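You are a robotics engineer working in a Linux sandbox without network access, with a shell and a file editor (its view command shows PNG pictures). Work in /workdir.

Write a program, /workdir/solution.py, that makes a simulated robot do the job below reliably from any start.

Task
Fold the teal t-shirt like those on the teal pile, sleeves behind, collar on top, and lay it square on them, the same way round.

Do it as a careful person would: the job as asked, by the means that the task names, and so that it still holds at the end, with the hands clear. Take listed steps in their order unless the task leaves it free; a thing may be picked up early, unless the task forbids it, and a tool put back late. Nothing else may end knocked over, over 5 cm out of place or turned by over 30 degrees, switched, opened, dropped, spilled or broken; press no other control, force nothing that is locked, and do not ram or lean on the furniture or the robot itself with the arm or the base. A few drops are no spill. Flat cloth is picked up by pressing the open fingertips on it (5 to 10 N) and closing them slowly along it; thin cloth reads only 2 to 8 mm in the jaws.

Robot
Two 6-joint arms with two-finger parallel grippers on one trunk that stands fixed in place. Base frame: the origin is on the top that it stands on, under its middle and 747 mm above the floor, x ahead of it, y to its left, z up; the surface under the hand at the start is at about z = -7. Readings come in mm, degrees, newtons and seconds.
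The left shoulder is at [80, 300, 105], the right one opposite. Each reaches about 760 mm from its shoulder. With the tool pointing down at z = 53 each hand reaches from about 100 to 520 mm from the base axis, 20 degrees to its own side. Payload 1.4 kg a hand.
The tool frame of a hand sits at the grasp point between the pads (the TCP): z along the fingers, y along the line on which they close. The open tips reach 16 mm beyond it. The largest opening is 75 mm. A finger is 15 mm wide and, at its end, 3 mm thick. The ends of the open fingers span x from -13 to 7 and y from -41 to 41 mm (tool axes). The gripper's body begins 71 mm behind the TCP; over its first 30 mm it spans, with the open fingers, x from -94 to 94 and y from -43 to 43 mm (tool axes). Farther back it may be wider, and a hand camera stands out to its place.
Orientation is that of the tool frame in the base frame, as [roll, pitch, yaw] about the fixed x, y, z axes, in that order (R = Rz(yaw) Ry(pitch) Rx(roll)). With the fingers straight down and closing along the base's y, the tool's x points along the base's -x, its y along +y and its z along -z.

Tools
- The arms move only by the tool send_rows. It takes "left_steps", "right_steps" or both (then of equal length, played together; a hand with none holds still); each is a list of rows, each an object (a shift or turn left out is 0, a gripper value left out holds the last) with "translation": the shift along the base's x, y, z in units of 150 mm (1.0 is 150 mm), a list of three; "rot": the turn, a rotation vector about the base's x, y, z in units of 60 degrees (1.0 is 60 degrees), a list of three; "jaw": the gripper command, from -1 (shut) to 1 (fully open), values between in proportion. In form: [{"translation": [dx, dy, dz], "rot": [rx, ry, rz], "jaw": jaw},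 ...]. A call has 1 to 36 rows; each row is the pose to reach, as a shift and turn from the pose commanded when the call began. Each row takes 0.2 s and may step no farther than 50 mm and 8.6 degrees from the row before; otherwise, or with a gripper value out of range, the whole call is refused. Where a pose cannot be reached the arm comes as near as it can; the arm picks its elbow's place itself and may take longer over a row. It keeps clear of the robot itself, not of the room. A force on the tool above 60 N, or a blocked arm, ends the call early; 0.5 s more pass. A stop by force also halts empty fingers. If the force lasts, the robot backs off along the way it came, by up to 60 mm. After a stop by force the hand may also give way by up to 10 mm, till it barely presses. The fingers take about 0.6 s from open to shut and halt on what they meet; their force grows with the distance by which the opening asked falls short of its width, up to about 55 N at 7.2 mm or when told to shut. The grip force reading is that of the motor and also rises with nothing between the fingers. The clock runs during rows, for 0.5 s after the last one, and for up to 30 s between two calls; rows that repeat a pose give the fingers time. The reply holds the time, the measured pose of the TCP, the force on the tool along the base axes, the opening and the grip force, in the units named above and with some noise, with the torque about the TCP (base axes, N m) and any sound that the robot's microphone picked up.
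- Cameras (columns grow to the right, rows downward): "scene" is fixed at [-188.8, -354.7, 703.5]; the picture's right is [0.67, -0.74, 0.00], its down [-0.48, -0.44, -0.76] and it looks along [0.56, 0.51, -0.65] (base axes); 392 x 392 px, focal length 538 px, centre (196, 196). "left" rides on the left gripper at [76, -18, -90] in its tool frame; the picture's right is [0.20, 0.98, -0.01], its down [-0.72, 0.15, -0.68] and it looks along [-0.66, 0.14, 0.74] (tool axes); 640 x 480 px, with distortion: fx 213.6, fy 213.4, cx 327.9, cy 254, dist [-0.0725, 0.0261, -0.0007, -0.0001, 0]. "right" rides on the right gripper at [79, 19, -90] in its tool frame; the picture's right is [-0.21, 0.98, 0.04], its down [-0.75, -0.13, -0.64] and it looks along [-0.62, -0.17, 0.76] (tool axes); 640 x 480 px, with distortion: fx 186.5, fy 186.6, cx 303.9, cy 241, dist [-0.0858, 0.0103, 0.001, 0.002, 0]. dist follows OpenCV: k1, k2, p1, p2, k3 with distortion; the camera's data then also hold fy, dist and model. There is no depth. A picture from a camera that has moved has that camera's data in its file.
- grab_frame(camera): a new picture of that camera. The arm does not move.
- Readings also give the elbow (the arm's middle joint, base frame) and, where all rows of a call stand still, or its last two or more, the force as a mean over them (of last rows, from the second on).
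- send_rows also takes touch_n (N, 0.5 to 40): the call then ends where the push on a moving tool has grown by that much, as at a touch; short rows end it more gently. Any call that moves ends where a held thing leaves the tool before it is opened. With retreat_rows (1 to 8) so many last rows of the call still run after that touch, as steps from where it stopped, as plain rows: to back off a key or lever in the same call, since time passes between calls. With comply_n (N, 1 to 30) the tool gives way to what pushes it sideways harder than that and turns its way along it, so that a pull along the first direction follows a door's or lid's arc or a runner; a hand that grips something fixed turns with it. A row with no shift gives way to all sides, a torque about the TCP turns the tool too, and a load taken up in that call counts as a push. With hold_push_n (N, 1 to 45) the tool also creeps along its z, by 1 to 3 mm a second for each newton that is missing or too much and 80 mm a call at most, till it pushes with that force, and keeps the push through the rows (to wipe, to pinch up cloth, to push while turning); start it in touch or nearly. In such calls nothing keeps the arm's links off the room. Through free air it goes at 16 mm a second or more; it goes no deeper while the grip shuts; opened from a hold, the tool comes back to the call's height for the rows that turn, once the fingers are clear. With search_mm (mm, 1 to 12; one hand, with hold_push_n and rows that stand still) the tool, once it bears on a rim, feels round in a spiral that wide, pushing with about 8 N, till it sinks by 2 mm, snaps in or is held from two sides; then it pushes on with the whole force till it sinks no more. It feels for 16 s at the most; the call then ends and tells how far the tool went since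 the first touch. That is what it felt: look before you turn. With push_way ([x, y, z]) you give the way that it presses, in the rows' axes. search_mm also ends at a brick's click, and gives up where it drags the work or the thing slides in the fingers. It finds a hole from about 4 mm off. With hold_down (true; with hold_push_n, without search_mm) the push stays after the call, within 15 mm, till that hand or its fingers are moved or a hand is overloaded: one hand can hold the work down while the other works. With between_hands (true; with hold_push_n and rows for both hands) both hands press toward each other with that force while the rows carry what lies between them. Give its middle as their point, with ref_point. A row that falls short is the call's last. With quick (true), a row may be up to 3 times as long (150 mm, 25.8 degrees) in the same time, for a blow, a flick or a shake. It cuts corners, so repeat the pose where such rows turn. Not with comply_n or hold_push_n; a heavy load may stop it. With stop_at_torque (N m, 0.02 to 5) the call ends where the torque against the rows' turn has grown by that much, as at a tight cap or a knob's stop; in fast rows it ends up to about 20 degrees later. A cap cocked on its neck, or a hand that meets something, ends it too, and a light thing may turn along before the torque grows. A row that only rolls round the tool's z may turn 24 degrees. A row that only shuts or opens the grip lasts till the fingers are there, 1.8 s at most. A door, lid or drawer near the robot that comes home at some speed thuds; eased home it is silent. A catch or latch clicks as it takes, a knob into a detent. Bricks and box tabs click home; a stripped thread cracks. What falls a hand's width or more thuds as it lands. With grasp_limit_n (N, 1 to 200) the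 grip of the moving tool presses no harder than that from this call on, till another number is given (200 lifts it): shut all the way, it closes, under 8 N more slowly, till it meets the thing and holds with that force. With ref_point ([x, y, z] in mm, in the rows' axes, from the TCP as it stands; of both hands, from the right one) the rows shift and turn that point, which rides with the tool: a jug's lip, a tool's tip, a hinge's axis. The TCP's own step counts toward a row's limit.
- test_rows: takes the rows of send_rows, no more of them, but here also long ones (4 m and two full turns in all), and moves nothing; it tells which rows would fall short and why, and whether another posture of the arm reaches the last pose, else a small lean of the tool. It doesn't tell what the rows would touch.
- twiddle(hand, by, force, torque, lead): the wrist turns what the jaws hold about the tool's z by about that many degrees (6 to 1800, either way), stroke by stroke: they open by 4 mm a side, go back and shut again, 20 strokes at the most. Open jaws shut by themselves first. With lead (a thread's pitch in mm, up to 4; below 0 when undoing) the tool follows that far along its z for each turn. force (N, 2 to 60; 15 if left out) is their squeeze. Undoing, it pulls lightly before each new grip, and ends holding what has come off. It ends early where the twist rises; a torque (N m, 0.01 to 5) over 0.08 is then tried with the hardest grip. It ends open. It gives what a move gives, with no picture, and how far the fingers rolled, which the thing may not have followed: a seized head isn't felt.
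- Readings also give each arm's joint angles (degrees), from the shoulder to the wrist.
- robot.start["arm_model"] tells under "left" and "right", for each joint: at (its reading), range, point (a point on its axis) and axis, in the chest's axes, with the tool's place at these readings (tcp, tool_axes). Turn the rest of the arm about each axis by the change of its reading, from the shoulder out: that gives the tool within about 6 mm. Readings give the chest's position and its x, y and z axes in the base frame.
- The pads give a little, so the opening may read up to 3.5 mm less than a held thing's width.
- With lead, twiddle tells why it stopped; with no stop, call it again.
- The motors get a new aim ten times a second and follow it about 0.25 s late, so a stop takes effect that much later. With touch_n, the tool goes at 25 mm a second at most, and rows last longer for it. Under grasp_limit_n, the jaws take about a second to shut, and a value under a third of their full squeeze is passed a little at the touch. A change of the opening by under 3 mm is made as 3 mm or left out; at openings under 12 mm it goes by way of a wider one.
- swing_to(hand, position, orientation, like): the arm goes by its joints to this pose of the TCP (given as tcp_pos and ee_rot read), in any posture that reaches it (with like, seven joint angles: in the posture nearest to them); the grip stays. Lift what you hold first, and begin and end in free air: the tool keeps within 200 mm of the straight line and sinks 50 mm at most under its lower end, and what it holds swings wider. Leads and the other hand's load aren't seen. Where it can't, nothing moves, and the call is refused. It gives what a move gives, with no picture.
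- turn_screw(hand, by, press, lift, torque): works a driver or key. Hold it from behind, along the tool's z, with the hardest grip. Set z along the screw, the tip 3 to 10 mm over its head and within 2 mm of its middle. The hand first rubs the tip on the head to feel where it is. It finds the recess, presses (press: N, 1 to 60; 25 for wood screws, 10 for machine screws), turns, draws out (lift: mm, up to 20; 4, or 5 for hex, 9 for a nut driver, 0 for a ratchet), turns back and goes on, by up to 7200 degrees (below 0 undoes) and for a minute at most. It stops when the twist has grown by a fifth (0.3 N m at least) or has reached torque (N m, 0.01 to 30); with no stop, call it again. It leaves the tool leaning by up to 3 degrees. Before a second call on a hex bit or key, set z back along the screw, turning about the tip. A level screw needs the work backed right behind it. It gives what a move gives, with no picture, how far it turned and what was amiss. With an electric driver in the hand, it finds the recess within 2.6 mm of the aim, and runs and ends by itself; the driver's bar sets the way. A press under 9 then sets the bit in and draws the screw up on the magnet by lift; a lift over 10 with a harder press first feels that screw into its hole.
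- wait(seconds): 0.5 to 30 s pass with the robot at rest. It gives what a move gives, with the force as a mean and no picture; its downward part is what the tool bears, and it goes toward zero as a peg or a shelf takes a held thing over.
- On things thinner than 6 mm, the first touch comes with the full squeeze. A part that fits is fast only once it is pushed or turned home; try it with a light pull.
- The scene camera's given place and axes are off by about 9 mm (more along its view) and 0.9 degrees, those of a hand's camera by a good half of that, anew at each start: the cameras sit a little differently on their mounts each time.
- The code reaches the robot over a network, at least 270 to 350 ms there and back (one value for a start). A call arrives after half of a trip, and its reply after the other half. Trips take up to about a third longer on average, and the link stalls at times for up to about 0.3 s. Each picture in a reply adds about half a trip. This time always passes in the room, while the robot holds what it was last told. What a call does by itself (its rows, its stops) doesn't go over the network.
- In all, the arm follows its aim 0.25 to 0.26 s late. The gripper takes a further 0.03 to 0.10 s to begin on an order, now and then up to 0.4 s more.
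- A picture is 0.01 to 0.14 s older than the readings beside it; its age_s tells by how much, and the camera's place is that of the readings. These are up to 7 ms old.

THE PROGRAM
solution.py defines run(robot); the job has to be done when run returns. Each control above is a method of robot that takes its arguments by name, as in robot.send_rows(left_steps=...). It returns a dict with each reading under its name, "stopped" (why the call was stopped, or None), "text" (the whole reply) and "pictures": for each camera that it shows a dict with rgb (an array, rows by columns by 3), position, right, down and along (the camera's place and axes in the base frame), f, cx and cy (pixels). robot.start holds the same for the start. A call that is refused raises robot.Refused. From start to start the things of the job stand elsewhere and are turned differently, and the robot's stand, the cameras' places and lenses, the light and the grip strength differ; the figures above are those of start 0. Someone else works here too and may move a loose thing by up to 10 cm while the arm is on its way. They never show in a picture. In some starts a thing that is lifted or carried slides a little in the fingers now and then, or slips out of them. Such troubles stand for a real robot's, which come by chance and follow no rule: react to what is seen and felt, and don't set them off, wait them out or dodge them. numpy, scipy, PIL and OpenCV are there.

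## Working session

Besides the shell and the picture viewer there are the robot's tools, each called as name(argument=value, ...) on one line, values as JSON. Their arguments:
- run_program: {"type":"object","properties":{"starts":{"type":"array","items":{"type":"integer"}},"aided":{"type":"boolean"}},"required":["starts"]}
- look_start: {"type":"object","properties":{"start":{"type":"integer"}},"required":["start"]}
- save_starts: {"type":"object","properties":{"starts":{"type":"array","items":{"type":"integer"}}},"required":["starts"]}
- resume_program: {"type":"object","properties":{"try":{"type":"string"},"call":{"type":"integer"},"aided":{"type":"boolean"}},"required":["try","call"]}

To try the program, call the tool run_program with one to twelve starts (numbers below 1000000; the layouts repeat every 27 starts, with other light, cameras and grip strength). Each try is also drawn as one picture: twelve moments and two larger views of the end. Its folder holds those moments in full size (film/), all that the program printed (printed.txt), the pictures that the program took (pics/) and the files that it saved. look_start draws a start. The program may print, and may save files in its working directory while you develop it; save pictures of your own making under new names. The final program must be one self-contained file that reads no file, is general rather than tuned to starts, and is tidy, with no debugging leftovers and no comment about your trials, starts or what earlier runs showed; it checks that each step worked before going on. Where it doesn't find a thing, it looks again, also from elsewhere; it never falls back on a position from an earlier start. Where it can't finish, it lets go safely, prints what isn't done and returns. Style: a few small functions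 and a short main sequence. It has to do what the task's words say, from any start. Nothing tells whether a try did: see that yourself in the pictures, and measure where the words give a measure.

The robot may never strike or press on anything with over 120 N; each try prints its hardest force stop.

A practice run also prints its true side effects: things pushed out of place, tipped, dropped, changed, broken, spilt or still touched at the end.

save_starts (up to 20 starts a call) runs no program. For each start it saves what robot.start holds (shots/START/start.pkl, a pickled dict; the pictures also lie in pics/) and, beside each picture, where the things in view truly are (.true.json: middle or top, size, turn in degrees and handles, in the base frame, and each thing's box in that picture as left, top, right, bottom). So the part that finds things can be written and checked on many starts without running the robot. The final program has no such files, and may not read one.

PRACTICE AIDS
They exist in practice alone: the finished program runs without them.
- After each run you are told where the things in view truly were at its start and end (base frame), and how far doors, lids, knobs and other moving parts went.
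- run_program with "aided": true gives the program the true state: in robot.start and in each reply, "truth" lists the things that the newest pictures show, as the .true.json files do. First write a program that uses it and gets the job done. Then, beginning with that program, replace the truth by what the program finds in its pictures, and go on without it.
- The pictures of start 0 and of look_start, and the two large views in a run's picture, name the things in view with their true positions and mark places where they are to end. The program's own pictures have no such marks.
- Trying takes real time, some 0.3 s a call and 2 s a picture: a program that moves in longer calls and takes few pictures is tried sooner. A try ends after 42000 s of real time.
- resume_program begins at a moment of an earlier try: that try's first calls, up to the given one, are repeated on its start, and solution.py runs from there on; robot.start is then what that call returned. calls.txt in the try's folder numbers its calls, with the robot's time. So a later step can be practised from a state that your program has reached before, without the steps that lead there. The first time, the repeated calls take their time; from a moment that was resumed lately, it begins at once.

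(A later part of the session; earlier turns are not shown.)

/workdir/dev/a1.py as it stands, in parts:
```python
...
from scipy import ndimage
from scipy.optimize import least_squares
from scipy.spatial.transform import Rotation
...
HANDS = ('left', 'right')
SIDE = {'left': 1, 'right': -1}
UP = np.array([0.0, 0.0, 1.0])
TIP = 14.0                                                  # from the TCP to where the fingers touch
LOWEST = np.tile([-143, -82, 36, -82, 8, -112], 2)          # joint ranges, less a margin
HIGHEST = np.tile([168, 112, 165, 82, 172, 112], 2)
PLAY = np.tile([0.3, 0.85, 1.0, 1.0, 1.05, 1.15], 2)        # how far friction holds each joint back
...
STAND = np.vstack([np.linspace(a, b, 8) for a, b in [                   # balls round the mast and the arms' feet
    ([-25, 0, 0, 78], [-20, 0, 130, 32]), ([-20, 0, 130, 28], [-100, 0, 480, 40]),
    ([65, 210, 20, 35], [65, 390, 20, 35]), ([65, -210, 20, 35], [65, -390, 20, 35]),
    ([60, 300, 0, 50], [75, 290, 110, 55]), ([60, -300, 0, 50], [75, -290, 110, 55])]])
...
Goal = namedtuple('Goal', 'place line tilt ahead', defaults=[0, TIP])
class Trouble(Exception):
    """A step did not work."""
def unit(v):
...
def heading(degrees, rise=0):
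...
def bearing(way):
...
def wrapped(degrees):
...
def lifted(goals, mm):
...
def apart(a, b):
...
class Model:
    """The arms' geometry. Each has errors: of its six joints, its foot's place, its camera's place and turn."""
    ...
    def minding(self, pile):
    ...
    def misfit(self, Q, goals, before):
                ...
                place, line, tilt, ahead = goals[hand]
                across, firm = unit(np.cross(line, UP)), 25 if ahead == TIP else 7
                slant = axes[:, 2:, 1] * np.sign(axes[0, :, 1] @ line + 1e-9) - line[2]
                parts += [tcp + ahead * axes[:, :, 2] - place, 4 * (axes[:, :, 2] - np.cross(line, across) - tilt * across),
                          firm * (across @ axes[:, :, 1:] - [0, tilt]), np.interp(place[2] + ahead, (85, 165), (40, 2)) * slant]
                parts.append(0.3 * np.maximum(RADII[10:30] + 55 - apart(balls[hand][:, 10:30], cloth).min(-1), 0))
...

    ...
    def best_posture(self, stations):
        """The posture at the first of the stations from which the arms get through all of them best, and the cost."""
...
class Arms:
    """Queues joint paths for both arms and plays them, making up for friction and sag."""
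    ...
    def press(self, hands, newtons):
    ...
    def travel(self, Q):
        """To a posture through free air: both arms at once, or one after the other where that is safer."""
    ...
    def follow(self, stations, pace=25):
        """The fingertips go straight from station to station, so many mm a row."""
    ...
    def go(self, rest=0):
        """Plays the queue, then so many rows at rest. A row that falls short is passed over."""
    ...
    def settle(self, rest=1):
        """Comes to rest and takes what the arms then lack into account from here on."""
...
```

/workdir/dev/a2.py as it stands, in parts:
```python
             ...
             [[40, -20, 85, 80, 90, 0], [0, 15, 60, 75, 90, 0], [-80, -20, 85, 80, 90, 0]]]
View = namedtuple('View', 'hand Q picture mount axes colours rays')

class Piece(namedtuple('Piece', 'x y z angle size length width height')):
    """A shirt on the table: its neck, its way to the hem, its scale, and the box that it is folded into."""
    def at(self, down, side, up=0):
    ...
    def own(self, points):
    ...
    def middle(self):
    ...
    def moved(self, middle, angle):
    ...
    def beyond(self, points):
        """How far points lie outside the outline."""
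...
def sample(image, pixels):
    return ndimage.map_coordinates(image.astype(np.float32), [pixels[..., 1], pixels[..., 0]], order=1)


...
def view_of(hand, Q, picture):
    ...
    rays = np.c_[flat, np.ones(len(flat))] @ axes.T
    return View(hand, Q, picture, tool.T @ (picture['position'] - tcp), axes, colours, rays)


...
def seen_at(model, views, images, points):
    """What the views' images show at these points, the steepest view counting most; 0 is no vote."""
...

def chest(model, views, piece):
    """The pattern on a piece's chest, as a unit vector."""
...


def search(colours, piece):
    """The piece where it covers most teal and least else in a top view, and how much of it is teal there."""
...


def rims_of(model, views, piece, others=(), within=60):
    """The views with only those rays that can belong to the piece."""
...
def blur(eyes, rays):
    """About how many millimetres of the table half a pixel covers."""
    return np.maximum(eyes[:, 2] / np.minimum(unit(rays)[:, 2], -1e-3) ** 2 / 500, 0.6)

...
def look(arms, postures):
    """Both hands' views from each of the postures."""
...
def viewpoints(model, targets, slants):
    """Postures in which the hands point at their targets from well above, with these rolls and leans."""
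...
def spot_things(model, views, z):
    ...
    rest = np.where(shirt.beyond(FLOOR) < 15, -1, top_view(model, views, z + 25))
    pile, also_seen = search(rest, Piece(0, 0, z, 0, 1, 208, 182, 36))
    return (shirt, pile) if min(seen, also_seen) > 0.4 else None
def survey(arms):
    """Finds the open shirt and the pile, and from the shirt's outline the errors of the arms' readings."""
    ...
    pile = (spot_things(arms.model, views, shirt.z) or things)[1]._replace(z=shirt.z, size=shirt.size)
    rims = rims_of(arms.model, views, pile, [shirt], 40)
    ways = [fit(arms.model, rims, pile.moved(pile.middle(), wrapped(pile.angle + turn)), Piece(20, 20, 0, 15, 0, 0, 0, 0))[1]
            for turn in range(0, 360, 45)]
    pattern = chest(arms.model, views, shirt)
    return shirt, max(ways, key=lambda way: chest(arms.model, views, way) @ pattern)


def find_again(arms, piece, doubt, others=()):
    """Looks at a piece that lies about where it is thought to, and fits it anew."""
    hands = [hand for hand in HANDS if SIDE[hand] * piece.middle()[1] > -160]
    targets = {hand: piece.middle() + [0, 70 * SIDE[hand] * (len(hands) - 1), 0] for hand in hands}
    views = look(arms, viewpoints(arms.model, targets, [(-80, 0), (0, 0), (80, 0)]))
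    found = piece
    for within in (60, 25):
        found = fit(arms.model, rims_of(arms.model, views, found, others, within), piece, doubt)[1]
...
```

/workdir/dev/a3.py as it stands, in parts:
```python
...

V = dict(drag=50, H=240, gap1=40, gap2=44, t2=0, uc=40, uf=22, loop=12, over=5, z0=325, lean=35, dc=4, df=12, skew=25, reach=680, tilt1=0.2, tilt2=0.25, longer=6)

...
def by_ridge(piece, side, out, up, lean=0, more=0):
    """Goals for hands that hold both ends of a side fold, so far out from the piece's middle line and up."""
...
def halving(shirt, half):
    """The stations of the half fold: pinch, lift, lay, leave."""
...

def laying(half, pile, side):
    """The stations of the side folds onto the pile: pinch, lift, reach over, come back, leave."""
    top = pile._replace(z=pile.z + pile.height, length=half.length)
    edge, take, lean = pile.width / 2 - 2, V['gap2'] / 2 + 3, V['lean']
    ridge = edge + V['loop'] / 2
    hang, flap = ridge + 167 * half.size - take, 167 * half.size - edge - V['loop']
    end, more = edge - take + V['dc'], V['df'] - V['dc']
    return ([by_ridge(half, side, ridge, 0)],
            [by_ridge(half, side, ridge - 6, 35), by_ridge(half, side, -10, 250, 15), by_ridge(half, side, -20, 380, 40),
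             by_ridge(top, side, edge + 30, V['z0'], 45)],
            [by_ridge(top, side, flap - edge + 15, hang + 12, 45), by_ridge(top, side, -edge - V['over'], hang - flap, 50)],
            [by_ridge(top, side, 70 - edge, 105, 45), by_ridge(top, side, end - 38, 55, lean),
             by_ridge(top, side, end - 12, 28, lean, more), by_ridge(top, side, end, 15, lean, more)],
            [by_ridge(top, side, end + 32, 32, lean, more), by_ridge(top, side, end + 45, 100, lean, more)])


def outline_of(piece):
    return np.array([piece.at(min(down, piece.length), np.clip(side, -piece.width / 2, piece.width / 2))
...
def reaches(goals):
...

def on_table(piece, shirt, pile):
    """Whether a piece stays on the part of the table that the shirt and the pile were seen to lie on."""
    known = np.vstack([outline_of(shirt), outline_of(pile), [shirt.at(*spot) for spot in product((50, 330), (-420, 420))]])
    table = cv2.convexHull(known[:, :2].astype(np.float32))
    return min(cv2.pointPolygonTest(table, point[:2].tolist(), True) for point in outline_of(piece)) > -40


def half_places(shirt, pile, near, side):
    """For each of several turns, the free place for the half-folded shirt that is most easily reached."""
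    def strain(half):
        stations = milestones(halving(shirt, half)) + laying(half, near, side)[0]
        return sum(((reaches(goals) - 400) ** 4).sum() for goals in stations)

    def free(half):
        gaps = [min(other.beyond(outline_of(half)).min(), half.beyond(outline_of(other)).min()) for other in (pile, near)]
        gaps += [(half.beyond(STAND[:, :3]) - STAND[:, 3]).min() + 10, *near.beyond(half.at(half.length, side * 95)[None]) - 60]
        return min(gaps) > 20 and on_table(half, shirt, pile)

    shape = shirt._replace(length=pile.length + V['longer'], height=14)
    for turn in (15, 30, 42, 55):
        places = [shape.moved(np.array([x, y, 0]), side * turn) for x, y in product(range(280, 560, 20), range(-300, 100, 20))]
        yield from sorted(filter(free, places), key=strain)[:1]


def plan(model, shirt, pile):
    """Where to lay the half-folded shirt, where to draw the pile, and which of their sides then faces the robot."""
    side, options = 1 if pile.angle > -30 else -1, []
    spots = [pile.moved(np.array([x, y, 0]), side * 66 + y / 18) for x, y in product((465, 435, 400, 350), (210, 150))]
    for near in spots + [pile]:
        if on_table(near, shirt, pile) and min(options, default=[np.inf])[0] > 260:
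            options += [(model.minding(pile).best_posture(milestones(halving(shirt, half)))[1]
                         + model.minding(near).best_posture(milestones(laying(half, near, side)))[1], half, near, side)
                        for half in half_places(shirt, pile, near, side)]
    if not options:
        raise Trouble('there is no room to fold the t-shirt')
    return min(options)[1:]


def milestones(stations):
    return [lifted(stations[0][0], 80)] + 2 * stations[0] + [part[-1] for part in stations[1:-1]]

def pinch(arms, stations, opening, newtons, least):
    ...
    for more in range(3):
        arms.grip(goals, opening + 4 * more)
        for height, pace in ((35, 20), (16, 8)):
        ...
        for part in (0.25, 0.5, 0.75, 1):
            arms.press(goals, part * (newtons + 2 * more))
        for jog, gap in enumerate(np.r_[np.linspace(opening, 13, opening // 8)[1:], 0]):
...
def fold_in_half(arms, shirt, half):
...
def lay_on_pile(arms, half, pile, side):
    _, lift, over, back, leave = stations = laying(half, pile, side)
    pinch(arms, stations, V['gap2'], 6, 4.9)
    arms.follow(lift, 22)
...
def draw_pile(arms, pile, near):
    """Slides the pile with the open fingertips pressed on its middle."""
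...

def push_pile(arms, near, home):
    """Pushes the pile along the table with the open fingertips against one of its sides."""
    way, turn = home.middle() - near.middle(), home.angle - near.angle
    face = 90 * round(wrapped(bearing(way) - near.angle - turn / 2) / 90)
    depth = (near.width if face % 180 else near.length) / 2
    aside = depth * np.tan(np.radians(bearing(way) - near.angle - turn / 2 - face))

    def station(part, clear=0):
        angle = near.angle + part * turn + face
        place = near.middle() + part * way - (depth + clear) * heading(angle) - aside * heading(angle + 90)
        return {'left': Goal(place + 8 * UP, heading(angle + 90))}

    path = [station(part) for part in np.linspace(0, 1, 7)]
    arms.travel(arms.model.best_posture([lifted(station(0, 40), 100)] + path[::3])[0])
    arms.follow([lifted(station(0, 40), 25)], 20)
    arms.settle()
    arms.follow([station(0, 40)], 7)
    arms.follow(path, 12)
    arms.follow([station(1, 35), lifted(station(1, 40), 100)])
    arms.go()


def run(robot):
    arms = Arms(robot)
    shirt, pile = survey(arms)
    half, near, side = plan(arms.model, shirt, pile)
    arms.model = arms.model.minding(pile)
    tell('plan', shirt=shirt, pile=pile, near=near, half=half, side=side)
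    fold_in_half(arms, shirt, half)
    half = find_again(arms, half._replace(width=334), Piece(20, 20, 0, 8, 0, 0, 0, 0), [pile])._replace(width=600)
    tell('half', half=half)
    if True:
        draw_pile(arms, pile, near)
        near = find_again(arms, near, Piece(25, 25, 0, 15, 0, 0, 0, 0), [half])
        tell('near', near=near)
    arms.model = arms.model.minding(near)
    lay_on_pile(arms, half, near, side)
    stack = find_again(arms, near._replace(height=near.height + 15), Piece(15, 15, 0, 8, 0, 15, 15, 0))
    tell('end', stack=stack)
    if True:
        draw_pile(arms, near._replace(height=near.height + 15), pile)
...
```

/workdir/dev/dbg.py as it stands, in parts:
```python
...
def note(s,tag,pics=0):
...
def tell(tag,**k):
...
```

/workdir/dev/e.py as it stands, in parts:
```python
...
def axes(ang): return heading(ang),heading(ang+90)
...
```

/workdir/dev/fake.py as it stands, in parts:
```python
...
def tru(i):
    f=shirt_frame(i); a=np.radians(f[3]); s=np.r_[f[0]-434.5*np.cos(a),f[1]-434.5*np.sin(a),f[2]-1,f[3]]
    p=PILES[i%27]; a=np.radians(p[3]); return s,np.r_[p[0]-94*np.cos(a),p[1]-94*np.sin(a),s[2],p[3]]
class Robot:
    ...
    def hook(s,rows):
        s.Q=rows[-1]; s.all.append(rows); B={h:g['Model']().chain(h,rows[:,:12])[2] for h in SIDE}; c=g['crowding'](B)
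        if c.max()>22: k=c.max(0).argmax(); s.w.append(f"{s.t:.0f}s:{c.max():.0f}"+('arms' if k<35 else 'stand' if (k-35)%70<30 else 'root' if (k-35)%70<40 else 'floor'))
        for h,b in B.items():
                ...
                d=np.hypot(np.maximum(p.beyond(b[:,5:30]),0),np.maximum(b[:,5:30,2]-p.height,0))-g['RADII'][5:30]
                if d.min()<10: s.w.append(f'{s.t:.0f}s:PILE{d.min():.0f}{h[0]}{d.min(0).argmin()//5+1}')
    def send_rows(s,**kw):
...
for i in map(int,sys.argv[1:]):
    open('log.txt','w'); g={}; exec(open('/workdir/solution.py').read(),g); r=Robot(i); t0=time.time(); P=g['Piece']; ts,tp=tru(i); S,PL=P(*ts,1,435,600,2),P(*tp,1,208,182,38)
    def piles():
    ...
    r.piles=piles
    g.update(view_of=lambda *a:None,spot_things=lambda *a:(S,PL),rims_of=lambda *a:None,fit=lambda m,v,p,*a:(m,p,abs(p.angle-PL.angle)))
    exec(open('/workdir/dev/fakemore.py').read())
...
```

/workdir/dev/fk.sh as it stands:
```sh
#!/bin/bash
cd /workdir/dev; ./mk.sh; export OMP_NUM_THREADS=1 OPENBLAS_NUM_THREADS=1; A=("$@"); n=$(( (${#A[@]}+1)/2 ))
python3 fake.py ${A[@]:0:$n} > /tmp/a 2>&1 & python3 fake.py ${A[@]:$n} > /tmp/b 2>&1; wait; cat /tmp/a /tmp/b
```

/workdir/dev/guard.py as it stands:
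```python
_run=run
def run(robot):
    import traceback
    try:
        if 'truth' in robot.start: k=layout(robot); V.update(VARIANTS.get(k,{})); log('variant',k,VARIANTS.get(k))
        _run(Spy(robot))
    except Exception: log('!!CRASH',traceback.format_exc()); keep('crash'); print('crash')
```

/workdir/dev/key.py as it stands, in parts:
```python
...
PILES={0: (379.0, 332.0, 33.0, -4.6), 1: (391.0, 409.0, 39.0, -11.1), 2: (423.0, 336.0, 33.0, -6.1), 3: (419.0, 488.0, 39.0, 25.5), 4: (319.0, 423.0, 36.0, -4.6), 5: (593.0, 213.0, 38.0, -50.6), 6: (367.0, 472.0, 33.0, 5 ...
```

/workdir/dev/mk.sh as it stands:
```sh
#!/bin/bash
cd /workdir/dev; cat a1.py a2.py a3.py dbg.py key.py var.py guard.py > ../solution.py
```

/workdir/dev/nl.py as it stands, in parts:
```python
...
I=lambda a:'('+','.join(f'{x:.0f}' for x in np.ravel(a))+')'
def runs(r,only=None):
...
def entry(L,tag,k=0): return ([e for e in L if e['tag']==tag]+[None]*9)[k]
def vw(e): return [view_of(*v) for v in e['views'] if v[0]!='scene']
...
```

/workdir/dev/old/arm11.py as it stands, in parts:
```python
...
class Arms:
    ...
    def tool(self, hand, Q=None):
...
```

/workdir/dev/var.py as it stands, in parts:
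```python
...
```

```bash
cd /workdir/dev; python3 - <<'E'
s=open('a1.py').read()
s=s.replace("import least_squares","import least_squares, minimize").replace("[168, 112, 165, 82,","[168, 112, 160, 82,")
open('a1.py','w').write(s)
s=open('a2.py').read()
s=s.replace("mount axes colours rays","mount axes colours pallor rays")
s=s.replace("""    return View(hand, Q, picture, tool.T @ (picture['position'] - tcp), axes, colours, rays)""","""    pallor = (colours != 0) * (picture['rgb'][..., 0] + 1.0) / (picture['rgb'][..., 1] + 1.0)
    return View(hand, Q, picture, tool.T @ (picture['position'] - tcp), axes, colours, pallor, rays)""")
s=s.replace("ndimage.map_coordinates(image.astype(np.float32), [pixels[..., 1], pixels[..., 0]], order=1)","ndimage.map_coordinates(image, [pixels[..., 1], pixels[..., 0]], np.float32, order=1)")
a=s.index("def chest"); b=s.index("def search")
s=s[:a]+'''def chest(model, views, piece, margin=0):
    """A top view of the print on a piece's chest, 4 mm a cell."""
    points = piece.at(*np.mgrid[30 - margin:191 + margin:4, -72 - margin:73 + margin:4][..., None], 0.85 * piece.height)
    return cv2.GaussianBlur(seen_at(model, views, [view.pallor for view in views], points), (0, 0), 1.5)


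def match(model, views, piece, pattern, turns):
    """The piece where its chest shows the pattern best, within a hand's length and these turns, and how well."""
    options = []
    for turn in turns:
        guess = piece.moved(piece.middle(), wrapped(piece.angle + turn))
        _, best, _, (side, down) = cv2.minMaxLoc(cv2.matchTemplate(chest(model, views, guess, 120), pattern, cv2.TM_CCOEFF_NORMED))
        options.append((best, guess.moved(guess.at(guess.length / 2 + 4 * down - 120, 4 * side - 120), guess.angle)))

    def nudged(by):
        return Piece(*(max(options)[1] + by @ np.eye(8)[[0, 1, 3, 7]]))

    def unlike(by):
        return (by[3] / 150) ** 2 - cv2.matchTemplate(chest(model, views, nudged(by)), pattern, cv2.TM_CCOEFF_NORMED)[0, 0]

    result = minimize(unlike, np.zeros(4), method='Nelder-Mead', options={'initial_simplex': 4 * np.eye(5, 4), 'xatol': 0.1})
    return nudged(result.x), -result.fun


'''+s[b:]
a=s.index("    rims = rims_of(arms.model, views, pile, [shirt], 40)")
s=s[:a]+'''    pattern = chest(arms.model, views, shirt)
    return shirt, match(arms.model, views, pile, pattern, range(0, 360, 10))[0], pattern


def find_again(arms, piece, pattern):
    """Looks at a piece that lies about where it is thought to; gives it as it does lie, and how sure that is."""
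    hands = [hand for hand in HANDS if SIDE[hand] * piece.middle()[1] > -230]
    targets = {hand: piece.middle() + [0, 70 * SIDE[hand] * (len(hands) - 1), 0] for hand in hands}
    views = look(arms, viewpoints(arms.model, targets, [(-80, 0), (0, 0), (80, 0)]))
    return match(arms.model, views, piece, pattern, range(-50, 51, 10))
'''
open('a2.py','w').write(s)
E
cat > t37.py <<'E'
exec(open('/workdir/dev/nl.py').read())
for i,L in runs(sys.argv[1]):
    e=entry(L,'plan'); M=Model(e['errors']); W=vw(e); S,P=Piece(*e['shirt']),Piece(*e['pile']); P=P._replace(length=208,width=182,height=36).moved(P.middle(),P.angle); pat=chest(M,W,S)
    P,sc=match(M,W,P,pat,range(0,360,10))
    o=[i,'S',I(S.own(np.array(tshirt(e)['neck']))),'pile',I([100*sc,P.height]),I(P.own(np.array(tpiles(e)[0]['centre']))),round(P.angle-PILES[i][3],1)]
    for tag,key in (('near','near'),('half','half'),('end','stack')):
        g=entry(L,tag)
        if g: H,sc=match(M,vw(g),Piece(*g[key]),pat,range(0,360,10)); o+=[tag,I([100*sc,H.height]),I(H.own(np.array(tshirt(g)['neck'] if tag!='near' else tpiles(g)[0]['centre'])))]
    print(*o)
E
export OMP_NUM_THREADS=1; time python3 t37.py 19
```

```text
0 S (2,6) pile (99,34) (100,4) 0.3 near (98,32) (106,5) half (99,11) (-2,4) end (96,61) (-1,-7)
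1 S (2,5) pile (98,32) (102,0) 0.2 near (96,28) (105,5) half (99,10) (1,8) end (96,56) (2,6)
3 S (-2,0) pile (97,37) (94,0) -0.2 near (97,31) (105,11) half (99,11) (-5,2) end (84,50) (-1,-4)
4 S (1,6) pile (98,38) (98,4) 0.4 near (98,31) (109,6) half (97,13) (-3,5) end (96,56) (-3,-12)
5 S (-4,-5) pile (98,36) (93,-4) 1.2 near (96,28) (102,-4) half (78,18) (-1,23) end (80,47) (6,23)
9 S (5,4) pile (98,35) (102,7) -0.0 near (97,27) (107,5) half (98,13) (0,9) end (83,54) (-6,3)
11 S (2,-2) pile (99,36) (101,-4) 2.1 near (97,31) (95,10) half (97,11) (2,-4) end (85,56) (6,-9)
12 S (12,6) pile (96,37) (107,1) 0.9 near (96,20) (98,4) half (96,16) (4,8) end (91,45) (2,2)
13 S (6,1) pile (98,36) (105,-1) 1.4 near (98,31) (101,9) half (99,9) (3,3) end (92,49) (1,-6)
19 S (4,3) pile (99,36) (104,4) 1.0 near (98,27) (104,3) half (99,11) (-0,6) end (95,63) (2,0)
23 S (4,3) pile (98,37) (102,-1) 0.7 near (97,31) (100,6) half (99,13) (3,4)
26 S (0,1) pile (98,36) (93,8) 0.1 near (98,31) (99,12) half (88,15) (-1,12) end (75,50) (-2,43)
real	1m4.274s
user	1m3.809s
sys	0m0.535s
```

```bash
cd /workdir/dev; python3 - <<'E'
s=open('a1.py').read()
s=s.replace("25 if ahead == TIP else 7","9 if ahead == TIP else 3").replace("firm * (across @ axes[:, :, 1:] - [0, tilt])","firm * np.arctan(3 * (across @ axes[:, :, 1:] - [0, tilt]))")
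open('a1.py','w').write(s)
s=open('a2.py').read()
s=s.replace("208, 182, 36))","212, 184, 36))")
open('a2.py','w').write(s)
s=open('a3.py').read()
s=s[:s.index("V = dict")]+"V = dict(drag=45, H=240, gap1=40, gap2=48, F2=8, t2=0, uc=42, uf=22, loop=12, over=18, z0=310, lean=35, dc=4, df=12, tilt1=0.2, tilt2=0.25, longer=6, pin=20, pat=5, patgap=30)"+s[s.index("\n",s.index("V = dict")):]
a=s.index("def laying"); b=s.index("def outline_of")
s=s[:a]+'''def laying(half, pile, side):
    """The stations of the side folds onto the pile: pinch, lift, reach over, come back, leave."""
    top = pile._replace(z=pile.z + pile.height, length=half.length)
    edge, take, lean, over = pile.width / 2 - 2, V['gap2'] / 2 + 3, V['lean'], V['over']
    ridge = edge + V['loop'] / 2
    hang, flap = ridge + 167 * half.size - take, 167 * half.size - edge - V['loop']
    end, more = edge - take + V['dc'], V['df'] - V['dc']
    return ([by_ridge(half, side, ridge, 0)],
            [by_ridge(half, side, ridge - 6, 35), by_ridge(half, side, 20, 170, 15), by_ridge(top, side, edge, V['z0'], 45)],
            [by_ridge(top, side, flap - edge + 10, hang + 12, 45), by_ridge(top, side, -edge - over, hang - flap - over + 5, 50)],
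            [by_ridge(top, side, -25 - over / 2, 100, 45), by_ridge(top, side, end - 42, 52, lean),
             by_ridge(top, side, end - 12, 28, lean, more), by_ridge(top, side, end, 15, lean, more)],
            [by_ridge(top, side, end + 32, 32, lean, more), by_ridge(top, side, end + 45, 75, lean, more)])


'''+s[b:]
a=s.index("def on_table"); b=s.index("def milestones")
s=s[:a]+'''def on_table(piece, shirt, pile):
    """Whether a piece stays on the part of the table that the shirt and the pile were seen to lie on."""
    known = np.vstack([outline_of(shirt), outline_of(pile), [shirt.at(*spot) for spot in product((50, 400), (-400, 400))]])
    table = cv2.convexHull(known[:, :2].astype(np.float32))
    return min(cv2.pointPolygonTest(table, point[:2].tolist(), True) for point in outline_of(piece)) > -25


def half_places(shirt, pile, near, side):
    """For each of several turns, the free place for the half-folded shirt that is most easily reached."""
    def strain(half):
        stations = milestones(halving(shirt, half)) + laying(half, near, side)[0]
        return sum(((reaches(goals) - 400) ** 4).sum() for goals in stations)

    def free(half):
        swept = np.array([half.at(*spot) for spot in product((-60, 20, 100), range(-240, 241, 40))])
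        gaps = [min(other.beyond(outline_of(half)).min(), half.beyond(outline_of(other)).min()) for other in (pile, near)]
        return min(*gaps, (apart(swept, STAND[:, :3]) - STAND[:, 3]).min() - 15) > 0 and on_table(half, shirt, pile)

    shape = shirt._replace(length=pile.length + V['longer'], height=12)
    for turn in range(0, 57, 14):
        places = [shape.moved(np.array([x, y, 0]), side * turn) for x, y in product(range(280, 560, 20), range(-300, 100, 20))]
        yield from sorted(filter(free, places), key=strain)[:1]


def plan(model, shirt, pile):
    """Where to lay the half-folded shirt, where to draw the pile, and which of their sides then faces the robot."""
    side, options = 1 if pile.angle > 35 else -1, []
    angle = max(pile.angle, 70) if side > 0 else min(pile.angle, -44)
    spots = [pile.moved(np.array([x, y, 0]), angle) for y, x in product((190, 140), (420, 395, 370))]
    for near in spots + [pile]:
        if on_table(near, shirt, pile) and min(options, default=[np.inf])[0] > 300:
            options += [(model.minding(pile).best_posture(milestones(halving(shirt, half)))[1] + (half.angle - shirt.angle) ** 2 / 15
                         + model.minding(near).best_posture(milestones(laying(half, near, side)))[1], half, near, side)
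                        for half in half_places(shirt, pile, near, side)]
    if not options:
        raise Trouble('there is no room to fold the t-shirt')
    return min(options)[1:]


'''+s[b:]
s=s.replace("V['gap2'], 6, 4.9)","V['gap2'], V['F2'], 5.2)").replace("opening + 4 * more","opening + 3 * more").replace("newtons + 2 * more","newtons + more")
a=s.index("def push_pile")
s=s[:a]+'''def push_pile(arms, near, home):
    """Pushes the pile along an arc with the open fingertips against its lowest shirt."""
    way, turn = home.middle() - near.middle(), wrapped(home.angle - near.angle)
    chord, course = np.linalg.norm(way), bearing(way) - turn / 2
    behind = course + 180 + np.clip(55 * turn / chord, -45, 45)

    def station(part, clear=0):
        tips = []
        for aside in (-19, 19):
            radius = (abs(heading(behind + aside - near.angle)[:2] * 2 / [near.length, near.width]) ** 6).sum() ** (-1 / 6)
            tips.append((radius + clear) * heading(behind + aside + 1.15 * part * turn))
        gone = chord * part * np.sinc(part * turn / 360) / np.sinc(turn / 360) * heading(course + part * turn / 2)
        return {'left': Goal(near.middle() + gone + np.mean(tips, 0) + 9 * UP, unit(tips[0] - tips[1]), 0.25)}

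    path = [station(part, -6) for part in np.linspace(0, 1, 7)]
    arms.travel(arms.model.best_posture([lifted(station(0, 35), 100)] + path[::3])[0])
    arms.follow([lifted(station(0, 35), 25)], 20)
    arms.settle()
    arms.follow([station(0, 35)], 7)
    arms.follow(path, 12)
    arms.follow([station(1, 30), lifted(station(1, 40), 100)])
    arms.go()


def pat(arms, stack, side):
    """Presses the folds flat."""
    for out in (V['pin'] - stack.width / 2, 0, stack.width / 2 - 28):
        goals = by_ridge(stack, side, out, stack.height)
        arms.jaws = dict.fromkeys(HANDS, V['patgap'])
        arms.follow([lifted(goals, 45)])
        arms.follow([lifted(goals, -12)], 12)
        arms.press(HANDS, V['pat'])
        arms.go(1)
        note(arms, 'pressed')
        arms.push = dict.fromkeys(HANDS, 0)
        arms.follow([lifted(goals, 45)])
        arms.go()
        note(arms, 'patted', 1)


def run(robot):
    arms = Arms(robot)
    shirt, pile, pattern = survey(arms)
    half, near, side = plan(arms.model, shirt, pile)
    free = arms.model
    arms.model = free.minding(pile)
    tell('plan', shirt=shirt, pile=pile, near=near, half=half, side=side)
    fold_in_half(arms, shirt, half)
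    half, sure = find_again(arms, half, pattern)
    tell('half', half=half, sure=100 * sure)
    if near != pile:
        draw_pile(arms, pile, near)
        near, sure = find_again(arms, near, pattern)
        near = near._replace(height=pile.height)
    tell('near', near=near, sure=100 * sure)
    arms.model = free.minding(near)
    lay_on_pile(arms, half, near, side)
    note(arms, 'loose', 1)
    stack = near._replace(height=near.height + 16, length=half.length)
    pat(arms, stack, side)
    stack, sure = find_again(arms, stack, pattern)
    tell('end', stack=stack, sure=100 * sure)
    if near != pile:
        arms.model = free
        push_pile(arms, near, pile)
        tell('back', stack=find_again(arms, stack.moved(pile.middle(), pile.angle), pattern)[0])
'''
open('a3.py','w').write(s)
s=open('fake.py').read()
s=s.replace("208,182,38","212,184,36").replace("p[0]-94*np.cos(a),p[1]-94*np.sin(a)","p[0]-98*np.cos(a),p[1]-98*np.sin(a)").replace("rims_of=lambda *a:None,","rims_of=lambda *a:None,chest=lambda *a:None,match=lambda m,v,p,*a:(p,1),")
s=s.replace("if d.min()<10:","if d.min()<-5:")
open('fake.py','w').write(s)
E
time ./fk.sh 0 1 3 4 5 9 11 12 16 17 19 26
```

```text
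0 sim 235 cpu 65 (387,331,-5) (370,190,-44) (360,-100,-56) -1 (0,12,143) (8,69,6,11) 165s:27floor
1 sim 253 cpu 43 (399,407,-11) (395,190,-44) (360,-180,0) -1 (0,25,4) (266,45,9,8) 181s:31floor
3 sim 246 cpu 55 (426,491,26) (370,190,-44) (420,-80,-42) -1 (0,27,154) (8,68,6,11) 171s:27floor
4 sim 244 cpu 41 (327,422,-5) (395,190,-44) (400,-140,-28) -1 (2,47,104) (39,45,9,8) 173s:31floor
5 sim 244 cpu 19 (598,207,-51) (370,190,-51) (340,-100,-56) -1 (0,10,128) (8,50,5,26) 171s:24floor
9 sim 246 cpu 49 (362,438,48) (395,140,70) (360,-180,28) 1 (0,60,2) (37,40,2,7) 154s:26arms
11 sim 241 cpu 65 (426,245,8) (395,190,-44) (400,-140,-28) -1 (0,47,126) (39,45,9,8) 171s:31floor
12 sim 240 cpu 73 (405,336,13) (395,190,-44) (400,-120,-42) -1 (0,38,167) (8,45,5,8) 168s:31floor
16 sim 200 cpu 16 (258,46,56) (258,46,56) (440,-240,56) 1 (297,116,101) (17,48,5,18) 64s:37floor 114s:27floor
17 sim 254 cpu 58 (471,273,-3) (370,190,-44) (420,-140,-14) -1 (0,8,39) (200,177,6,11) 137s:31floor 184s:27floor
19 sim 240 cpu 24 (378,412,-70) (395,190,-70) (380,-80,-42) -1 (0,23,109) (8,4,3,8)
26 sim 243 cpu 15 (411,438,64) (420,190,70) (360,-140,28) 1 (0,42,2) (13,63,2,7) 136s:PILE-10l4
real	4m33.596s
user	8m42.203s
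sys	0m1.042s
```

```bash
cd /workdir/dev; python3 - <<'E'
s=open('a3.py').read()
s=s.replace("** 2 / 15","** 2 / 50").replace("side, options = 1 if pile.angle > 35 else -1, []","side, options = V.get('side', 1 if pile.angle > -25 else -1), []")
open('a3.py','w').write(s)
s=open('fake.py').read()
s=s.replace("else 'floor'))","else f'floor{(k-35)//70}.{((k-35)%70-40)//5}'))")
open('fake.py','w').write(s)
open('var.py','w').write("""VARIANTS={0:dict(side=-1,over=5),1:dict(side=-1,over=18,pin=12),4:dict(side=-1,over=30,pin=32),23:dict(side=-1,over=18,F2=10,gap2=54),19:dict(over=30,pat=9),
3:dict(over=5,pin=12,pat=9),7:dict(over=18,pin=32),8:dict(over=30),12:dict(over=18,F2=10),13:dict(over=5,gap2=54,patgap=0),11:dict(over=18,patgap=0,pin=14,gap2=42),26:dict(over=30,gap2=42,F2=10)}
""")
E
time ./fk.sh 4 23 7 11; tail -14 /tmp/fk4/log.txt | cut -c1-150
```

```text
4 sim 244 cpu 43 (327,422,-5) (395,190,-44) (400,-140,-28) -1 (2,47,104) (39,45,10,8) 173s:29floor1.4
23 sim 243 cpu 67 (462,398,-11) (370,190,-44) (360,-100,-56) -1 (3,12,143) (8,69,6,11) 172s:27floor1.4
7 sim 241 cpu 16 (406,365,14) (420,190,70) (360,-140,28) 1 (0,41,2) (13,63,2,7) 134s:PILE-10l4
11 sim 242 cpu 16 (426,245,8) (420,190,70) (380,-100,42) 1 (0,24,42) (35,41,7,54) 140s:PILE-12l5
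hang 65 149.6 | l (262,170,346) err (-1,5,2) Fz 0.3 gap 7 | r (372,63,346) err (6,5,2) Fz -0.2 gap 7
over 65 154.4 | l (334,245,281) err (-0,1,-3) Fz 0.3 gap 7 | r (445,138,281) err (1,7,3) Fz -0.2 gap 7
over 65 158.7 | l (399,312,191) err (2,-0,-9) Fz 0.3 gap 7 | r (510,205,191) err (-2,7,3) Fz -0.2 gap 7
laid 65 163.7 | l (308,219,88) err (-8,1,-10) Fz 0.3 gap 7 | r (420,111,88) err (-1,-1,5) Fz -0.2 gap 7
laid 65 167.4 | l (279,188,51) err (-1,2,-6) Fz 0.3 gap 7 | r (385,75,51) err (-2,-1,4) Fz -0.2 gap 7
loose 65 170.8 | l (248,156,111) err (1,-1,4) Fz 0.3 gap 28.0 | r (354,43,111) err (1,-1,11) Fz -0.2 gap 28.0
pressed 66 176.9 | l (374,286,40) err (-11,-0,-18) Fz 0.3 gap 30.0 | r (484,178,40) err (-1,-12,-42) Fz -0.2 gap 30.0
patted 66 179.0 | l (374,286,97) err (0,-1,9) Fz 0.3 gap 30.0 | r (484,179,97) err (-0,4,15) Fz -0.2 gap 30.0
pressed 66 183.7 | l (324,234,40) err (-11,4,-16) Fz 0.3 gap 30.0 | r (434,127,40) err (-2,-12,-33) Fz -0.2 gap 30.0
patted 66 185.4 | l (324,234,97) err (0,1,8) Fz 0.3 gap 30.0 | r (434,127,97) err (-2,-2,11) Fz -0.2 gap 30.0
pressed 66 189.7 | l (279,189,40) err (-11,7,-15) Fz 0.3 gap 30.0 | r (390,81,40) err (-2,-11,-27) Fz -0.2 gap 30.0
patted 66 191.2 | l (279,189,97) err (1,1,8) Fz 0.3 gap 30.0 | r (390,81,97) err (-5,-4,4) Fz -0.2 gap 30.0
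end 66 stack (294,264,0,-44,1,218,184,52) sure (100)
back 67 stack (355,420,0,-11,1,218,184,52)
real	1m51.107s
user	2m23.118s
sys	0m0.606s
```

```bash
cd /workdir/dev; sed -i "s/lifted(goals, 45)/lifted(goals, 55)/g" a3.py; ./mk.sh
```

```text
(no output)
```

run_program(starts=[0,1,3,4,7,8,11,12,13,19,23,26], aided=true)

```text
start 0: the program ran to its end; ended at 276 s after 124 calls; force stops 0; side effects: none; picture: runs/020_start0/film.png
truly, at the start (base frame, mm): teal t-shirt middle [320.0, -64.0, -5.0], its own corners (two of the hem, then the upper outer ends) [[555.0, -226.0, -6.0], [548.0, 107.0, -5.0], [201.0, 186.0, -5.0], [210.0, -318.0, -5.0]], the middle of its top edge [117.0, -68.0, -6.0], 100% lying open; folded teal t-shirt middle [379.0, 332.0, 22.0]; folded teal t-shirt middle [385.0, 326.0, 2.0]
truly, at the end (base frame, mm): teal t-shirt middle [381.0, 317.0, 34.0], its own corners (two of the hem, then the upper outer ends) [[273.0, 283.0, 26.0], [303.0, 293.0, 22.0], [370.0, 256.0, 28.0], [340.0, 357.0, 32.0]], the middle of its top edge [270.0, 303.0, 30.0], 28% lying open; folded teal t-shirt middle [376.0, 311.0, 15.0]; folded teal t-shirt middle [382.0, 309.0, 0.0]

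start 1: the program ran to its end; ended at 314 s after 136 calls; force stops 0; side effects: none; picture: runs/020_start1/film.png
truly, at the start (base frame, mm): teal t-shirt middle [304.0, -23.0, 1.0], its own corners (two of the hem, then the upper outer ends) [[544.0, -177.0, 1.0], [527.0, 156.0, 1.0], [177.0, 223.0, 1.0], [203.0, -280.0, 1.0]], the middle of its top edge [102.0, -33.0, 1.0], 100% lying open; folded teal t-shirt middle [391.0, 409.0, 29.0]; folded teal t-shirt middle [396.0, 403.0, 9.0]
truly, at the end (base frame, mm): teal t-shirt middle [382.0, 405.0, 48.0], its own corners (two of the hem, then the upper outer ends) [[308.0, 381.0, 39.0], [334.0, 397.0, 38.0], [374.0, 405.0, 33.0], [344.0, 413.0, 52.0]], the middle of its top edge [264.0, 409.0, 23.0], 27% lying open; folded teal t-shirt middle [389.0, 395.0, 25.0]; folded teal t-shirt middle [395.0, 391.0, 7.0]

start 3: the program ran to its end; ended at 281 s after 129 calls; force stops 0; side effects: od pile was pushed out of place; picture: runs/020_start3/film.png
truly, at the start (base frame, mm): teal t-shirt middle [359.0, 56.0, 1.0], its own corners (two of the hem, then the upper outer ends) [[618.0, -64.0, 1.0], [556.0, 263.0, 1.0], [200.0, 283.0, 2.0], [294.0, -213.0, 2.0]], the middle of its top edge [160.0, 18.0, 1.0], 100% lying open; folded teal t-shirt middle [419.0, 488.0, 29.0]; folded teal t-shirt middle [427.0, 486.0, 9.0]
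truly, at the end (base frame, mm): teal t-shirt middle [451.0, 433.0, 42.0], its own corners (two of the hem, then the upper outer ends) [[354.0, 453.0, 33.0], [375.0, 443.0, 42.0], [432.0, 395.0, 47.0], [414.0, 422.0, 28.0]], the middle of its top edge [348.0, 437.0, 35.0], 24% lying open; folded teal t-shirt middle [450.0, 448.0, 21.0]; folded teal t-shirt middle [457.0, 442.0, 6.0]

start 4: the program ran to its end; ended at 317 s after 137 calls; force stops 0; side effects: none; picture: runs/020_start4/film.png
truly, at the start (base frame, mm): teal t-shirt middle [314.0, -7.0, -2.0], its own corners (two of the hem, then the upper outer ends) [[561.0, -150.0, -3.0], [528.0, 181.0, -2.0], [176.0, 232.0, -2.0], [225.0, -270.0, -2.0]], the middle of its top edge [112.0, -27.0, -3.0], 100% lying open; folded teal t-shirt middle [319.0, 423.0, 25.0]; folded teal t-shirt middle [325.0, 417.0, 5.0]
truly, at the end (base frame, mm): teal t-shirt middle [350.0, 387.0, 38.0], its own corners (two of the hem, then the upper outer ends) [[273.0, 323.0, 26.0], [294.0, 373.0, 28.0], [339.0, 388.0, 30.0], [348.0, 406.0, 46.0]], the middle of its top edge [234.0, 336.0, 28.0], 31% lying open; folded teal t-shirt middle [324.0, 375.0, 18.0]; folded teal t-shirt middle [330.0, 373.0, 3.0]

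start 7: the program ran to its end; ended at 269 s after 125 calls; force stops 0; side effects: none; picture: runs/020_start7/film.png
truly, at the start (base frame, mm): teal t-shirt middle [301.0, -50.0, 2.0], its own corners (two of the hem, then the upper outer ends) [[524.0, -228.0, 1.0], [541.0, 105.0, 2.0], [199.0, 208.0, 2.0], [174.0, -296.0, 2.0]], the middle of its top edge [99.0, -39.0, 1.0], 100% lying open; folded teal t-shirt middle [398.0, 363.0, 29.0]; folded teal t-shirt middle [405.0, 359.0, 9.0]
truly, at the end (base frame, mm): teal t-shirt middle [416.0, 334.0, 43.0], its own corners (two of the hem, then the upper outer ends) [[318.0, 342.0, 33.0], [330.0, 342.0, 36.0], [396.0, 281.0, 49.0], [372.0, 343.0, 28.0]], the middle of its top edge [306.0, 332.0, 42.0], 24% lying open; folded teal t-shirt middle [408.0, 344.0, 22.0]; folded teal t-shirt middle [414.0, 340.0, 7.0]

start 8: the program ran to its end; ended at 287 s after 131 calls; force stops 0; side effects: none; picture: runs/020_start8/film.png
truly, at the start (base frame, mm): teal t-shirt middle [317.0, 21.0, -4.0], its own corners (two of the hem, then the upper outer ends) [[573.0, -106.0, -5.0], [518.0, 223.0, -4.0], [163.0, 251.0, -3.0], [245.0, -247.0, -3.0]], the middle of its top edge [117.0, -12.0, -5.0], 100% lying open; folded teal t-shirt middle [429.0, 405.0, 24.0]; folded teal t-shirt middle [435.0, 399.0, 4.0]
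truly, at the end (base frame, mm): teal t-shirt middle [452.0, 367.0, 34.0], its own corners (two of the hem, then the upper outer ends) [[374.0, 377.0, 27.0], [381.0, 412.0, 24.0], [414.0, 322.0, 41.0], [470.0, 385.0, 25.0]], the middle of its top edge [344.0, 400.0, 30.0], 29% lying open; folded teal t-shirt middle [444.0, 394.0, 17.0]; folded teal t-shirt middle [450.0, 388.0, 1.0]

start 11: the program ran to its end; ended at 204 s after 83 calls; force stops 0; side effects: od pile was pushed out of place; od tee is still touched; picture: runs/020_start11/film.png
truly, at the start (base frame, mm): teal t-shirt middle [323.0, -125.0, 1.0], its own corners (two of the hem, then the upper outer ends) [[561.0, -282.0, 0.0], [548.0, 51.0, 1.0], [200.0, 123.0, 1.0], [218.0, -381.0, 1.0]], the middle of its top edge [121.0, -132.0, 0.0], 100% lying open; folded teal t-shirt middle [418.0, 244.0, 28.0]; folded teal t-shirt middle [425.0, 239.0, 8.0]
truly, at the end (base frame, mm): teal t-shirt middle [445.0, 205.0, 194.0], its own corners (two of the hem, then the upper outer ends) [[405.0, 112.0, 70.0], [408.0, 144.0, 242.0], [402.0, 197.0, 153.0], [419.0, 189.0, 32.0]], the middle of its top edge [420.0, 119.0, 257.0], 10% lying open; folded teal t-shirt middle [413.0, 176.0, 27.0]; folded teal t-shirt middle [420.0, 180.0, 8.0]
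crash

start 12: the program ran to its end; ended at 266 s after 125 calls; force stops 0; side effects: none; picture: runs/020_start12/film.png
truly, at the start (base frame, mm): teal t-shirt middle [345.0, -71.0, -2.0], its own corners (two of the hem, then the upper outer ends) [[583.0, -222.0, -4.0], [567.0, 111.0, -3.0], [193.0, 133.0, -4.0], [239.0, -321.0, -3.0]], the middle of its top edge [149.0, -70.0, -4.0], 99% lying open; folded teal t-shirt middle [397.0, 334.0, 25.0]; folded teal t-shirt middle [404.0, 330.0, 5.0]
truly, at the end (base frame, mm): teal t-shirt middle [418.0, 298.0, 38.0], its own corners (two of the hem, then the upper outer ends) [[348.0, 297.0, 26.0], [312.0, 332.0, 26.0], [403.0, 261.0, 34.0], [387.0, 327.0, 25.0]], the middle of its top edge [304.0, 298.0, 31.0], 26% lying open; folded teal t-shirt middle [410.0, 317.0, 18.0]; folded teal t-shirt middle [417.0, 314.0, 2.0]

start 13: the program ran to its end; ended at 242 s after 107 calls; force stops 0; side effects: od pile was pushed out of place; picture: runs/020_start13/film.png
truly, at the start (base frame, mm): teal t-shirt middle [301.0, -10.0, 1.0], its own corners (two of the hem, then the upper outer ends) [[543.0, -157.0, 0.0], [515.0, 175.0, 0.0], [187.0, 121.0, 10.0], [200.0, -266.0, 0.0]], the middle of its top edge [103.0, -18.0, 0.0], 100% lying open; folded teal t-shirt middle [395.0, 347.0, 28.0]; folded teal t-shirt middle [401.0, 341.0, 8.0]
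truly, at the end (base frame, mm): teal t-shirt middle [408.0, 197.0, 41.0], its own corners (two of the hem, then the upper outer ends) [[379.0, 115.0, 28.0], [346.0, 111.0, 29.0], [406.0, 146.0, 39.0], [392.0, 224.0, 34.0]], the middle of its top edge [362.0, 98.0, 40.0], 26% lying open; folded teal t-shirt middle [399.0, 178.0, 21.0]; folded teal t-shirt middle [407.0, 182.0, 5.0]
crash

start 19: the program ran to its end; ended at 274 s after 126 calls; force stops 0; side effects: none; picture: runs/020_start19/film.png
truly, at the start (base frame, mm): teal t-shirt middle [327.0, -19.0, 0.0], its own corners (two of the hem, then the upper outer ends) [[558.0, -187.0, 0.0], [560.0, 146.0, 0.0], [214.0, 234.0, 1.0], [211.0, -270.0, 1.0]], the middle of its top edge [125.0, -18.0, 0.0], 100% lying open; folded teal t-shirt middle [375.0, 420.0, 28.0]; folded teal t-shirt middle [372.0, 412.0, 8.0]
truly, at the end (base frame, mm): teal t-shirt middle [396.0, 388.0, 38.0], its own corners (two of the hem, then the upper outer ends) [[341.0, 475.0, 28.0], [354.0, 454.0, 28.0], [340.0, 377.0, 28.0], [426.0, 433.0, 37.0]], the middle of its top edge [351.0, 498.0, 31.0], 29% lying open; folded teal t-shirt middle [389.0, 395.0, 19.0]; folded teal t-shirt middle [385.0, 390.0, 5.0]

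start 23: the program ran to its end; ended at 304 s after 132 calls; force stops 0; side effects: none; picture: runs/020_start23/film.png
truly, at the start (base frame, mm): teal t-shirt middle [324.0, -53.0, -4.0], its own corners (two of the hem, then the upper outer ends) [[555.0, -221.0, -4.0], [556.0, 112.0, -4.0], [210.0, 199.0, -3.0], [209.0, -305.0, -4.0]], the middle of its top edge [121.0, -52.0, -4.0], 100% lying open; folded teal t-shirt middle [454.0, 400.0, 24.0]; folded teal t-shirt middle [459.0, 393.0, 4.0]
truly, at the end (base frame, mm): teal t-shirt middle [485.0, 398.0, 39.0], its own corners (two of the hem, then the upper outer ends) [[465.0, 455.0, 46.0], [466.0, 347.0, 34.0], [472.0, 319.0, 31.0], [471.0, 415.0, 43.0]], the middle of its top edge [366.0, 417.0, 30.0], 26% lying open; folded teal t-shirt middle [452.0, 398.0, 17.0]; folded teal t-shirt middle [458.0, 394.0, 2.0]

start 26: the program ran to its end; ended at 280 s after 125 calls; force stops 0; side effects: none; picture: runs/020_start26/film.png
truly, at the start (base frame, mm): teal t-shirt middle [284.0, -21.0, -1.0], its own corners (two of the hem, then the upper outer ends) [[516.0, -187.0, -2.0], [516.0, 146.0, -1.0], [170.0, 231.0, -1.0], [170.0, -274.0, -1.0]], the middle of its top edge [82.0, -21.0, -2.0], 100% lying open; folded teal t-shirt middle [408.0, 431.0, 26.0]; folded teal t-shirt middle [416.0, 434.0, 6.0]
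truly, at the end (base frame, mm): teal t-shirt middle [444.0, 433.0, 38.0], its own corners (two of the hem, then the upper outer ends) [[407.0, 366.0, 28.0], [375.0, 386.0, 27.0], [468.0, 385.0, 45.0], [408.0, 412.0, 28.0]], the middle of its top edge [373.0, 349.0, 29.0], 29% lying open; folded teal t-shirt middle [420.0, 435.0, 19.0]; folded teal t-shirt middle [429.0, 440.0, 4.0]
```

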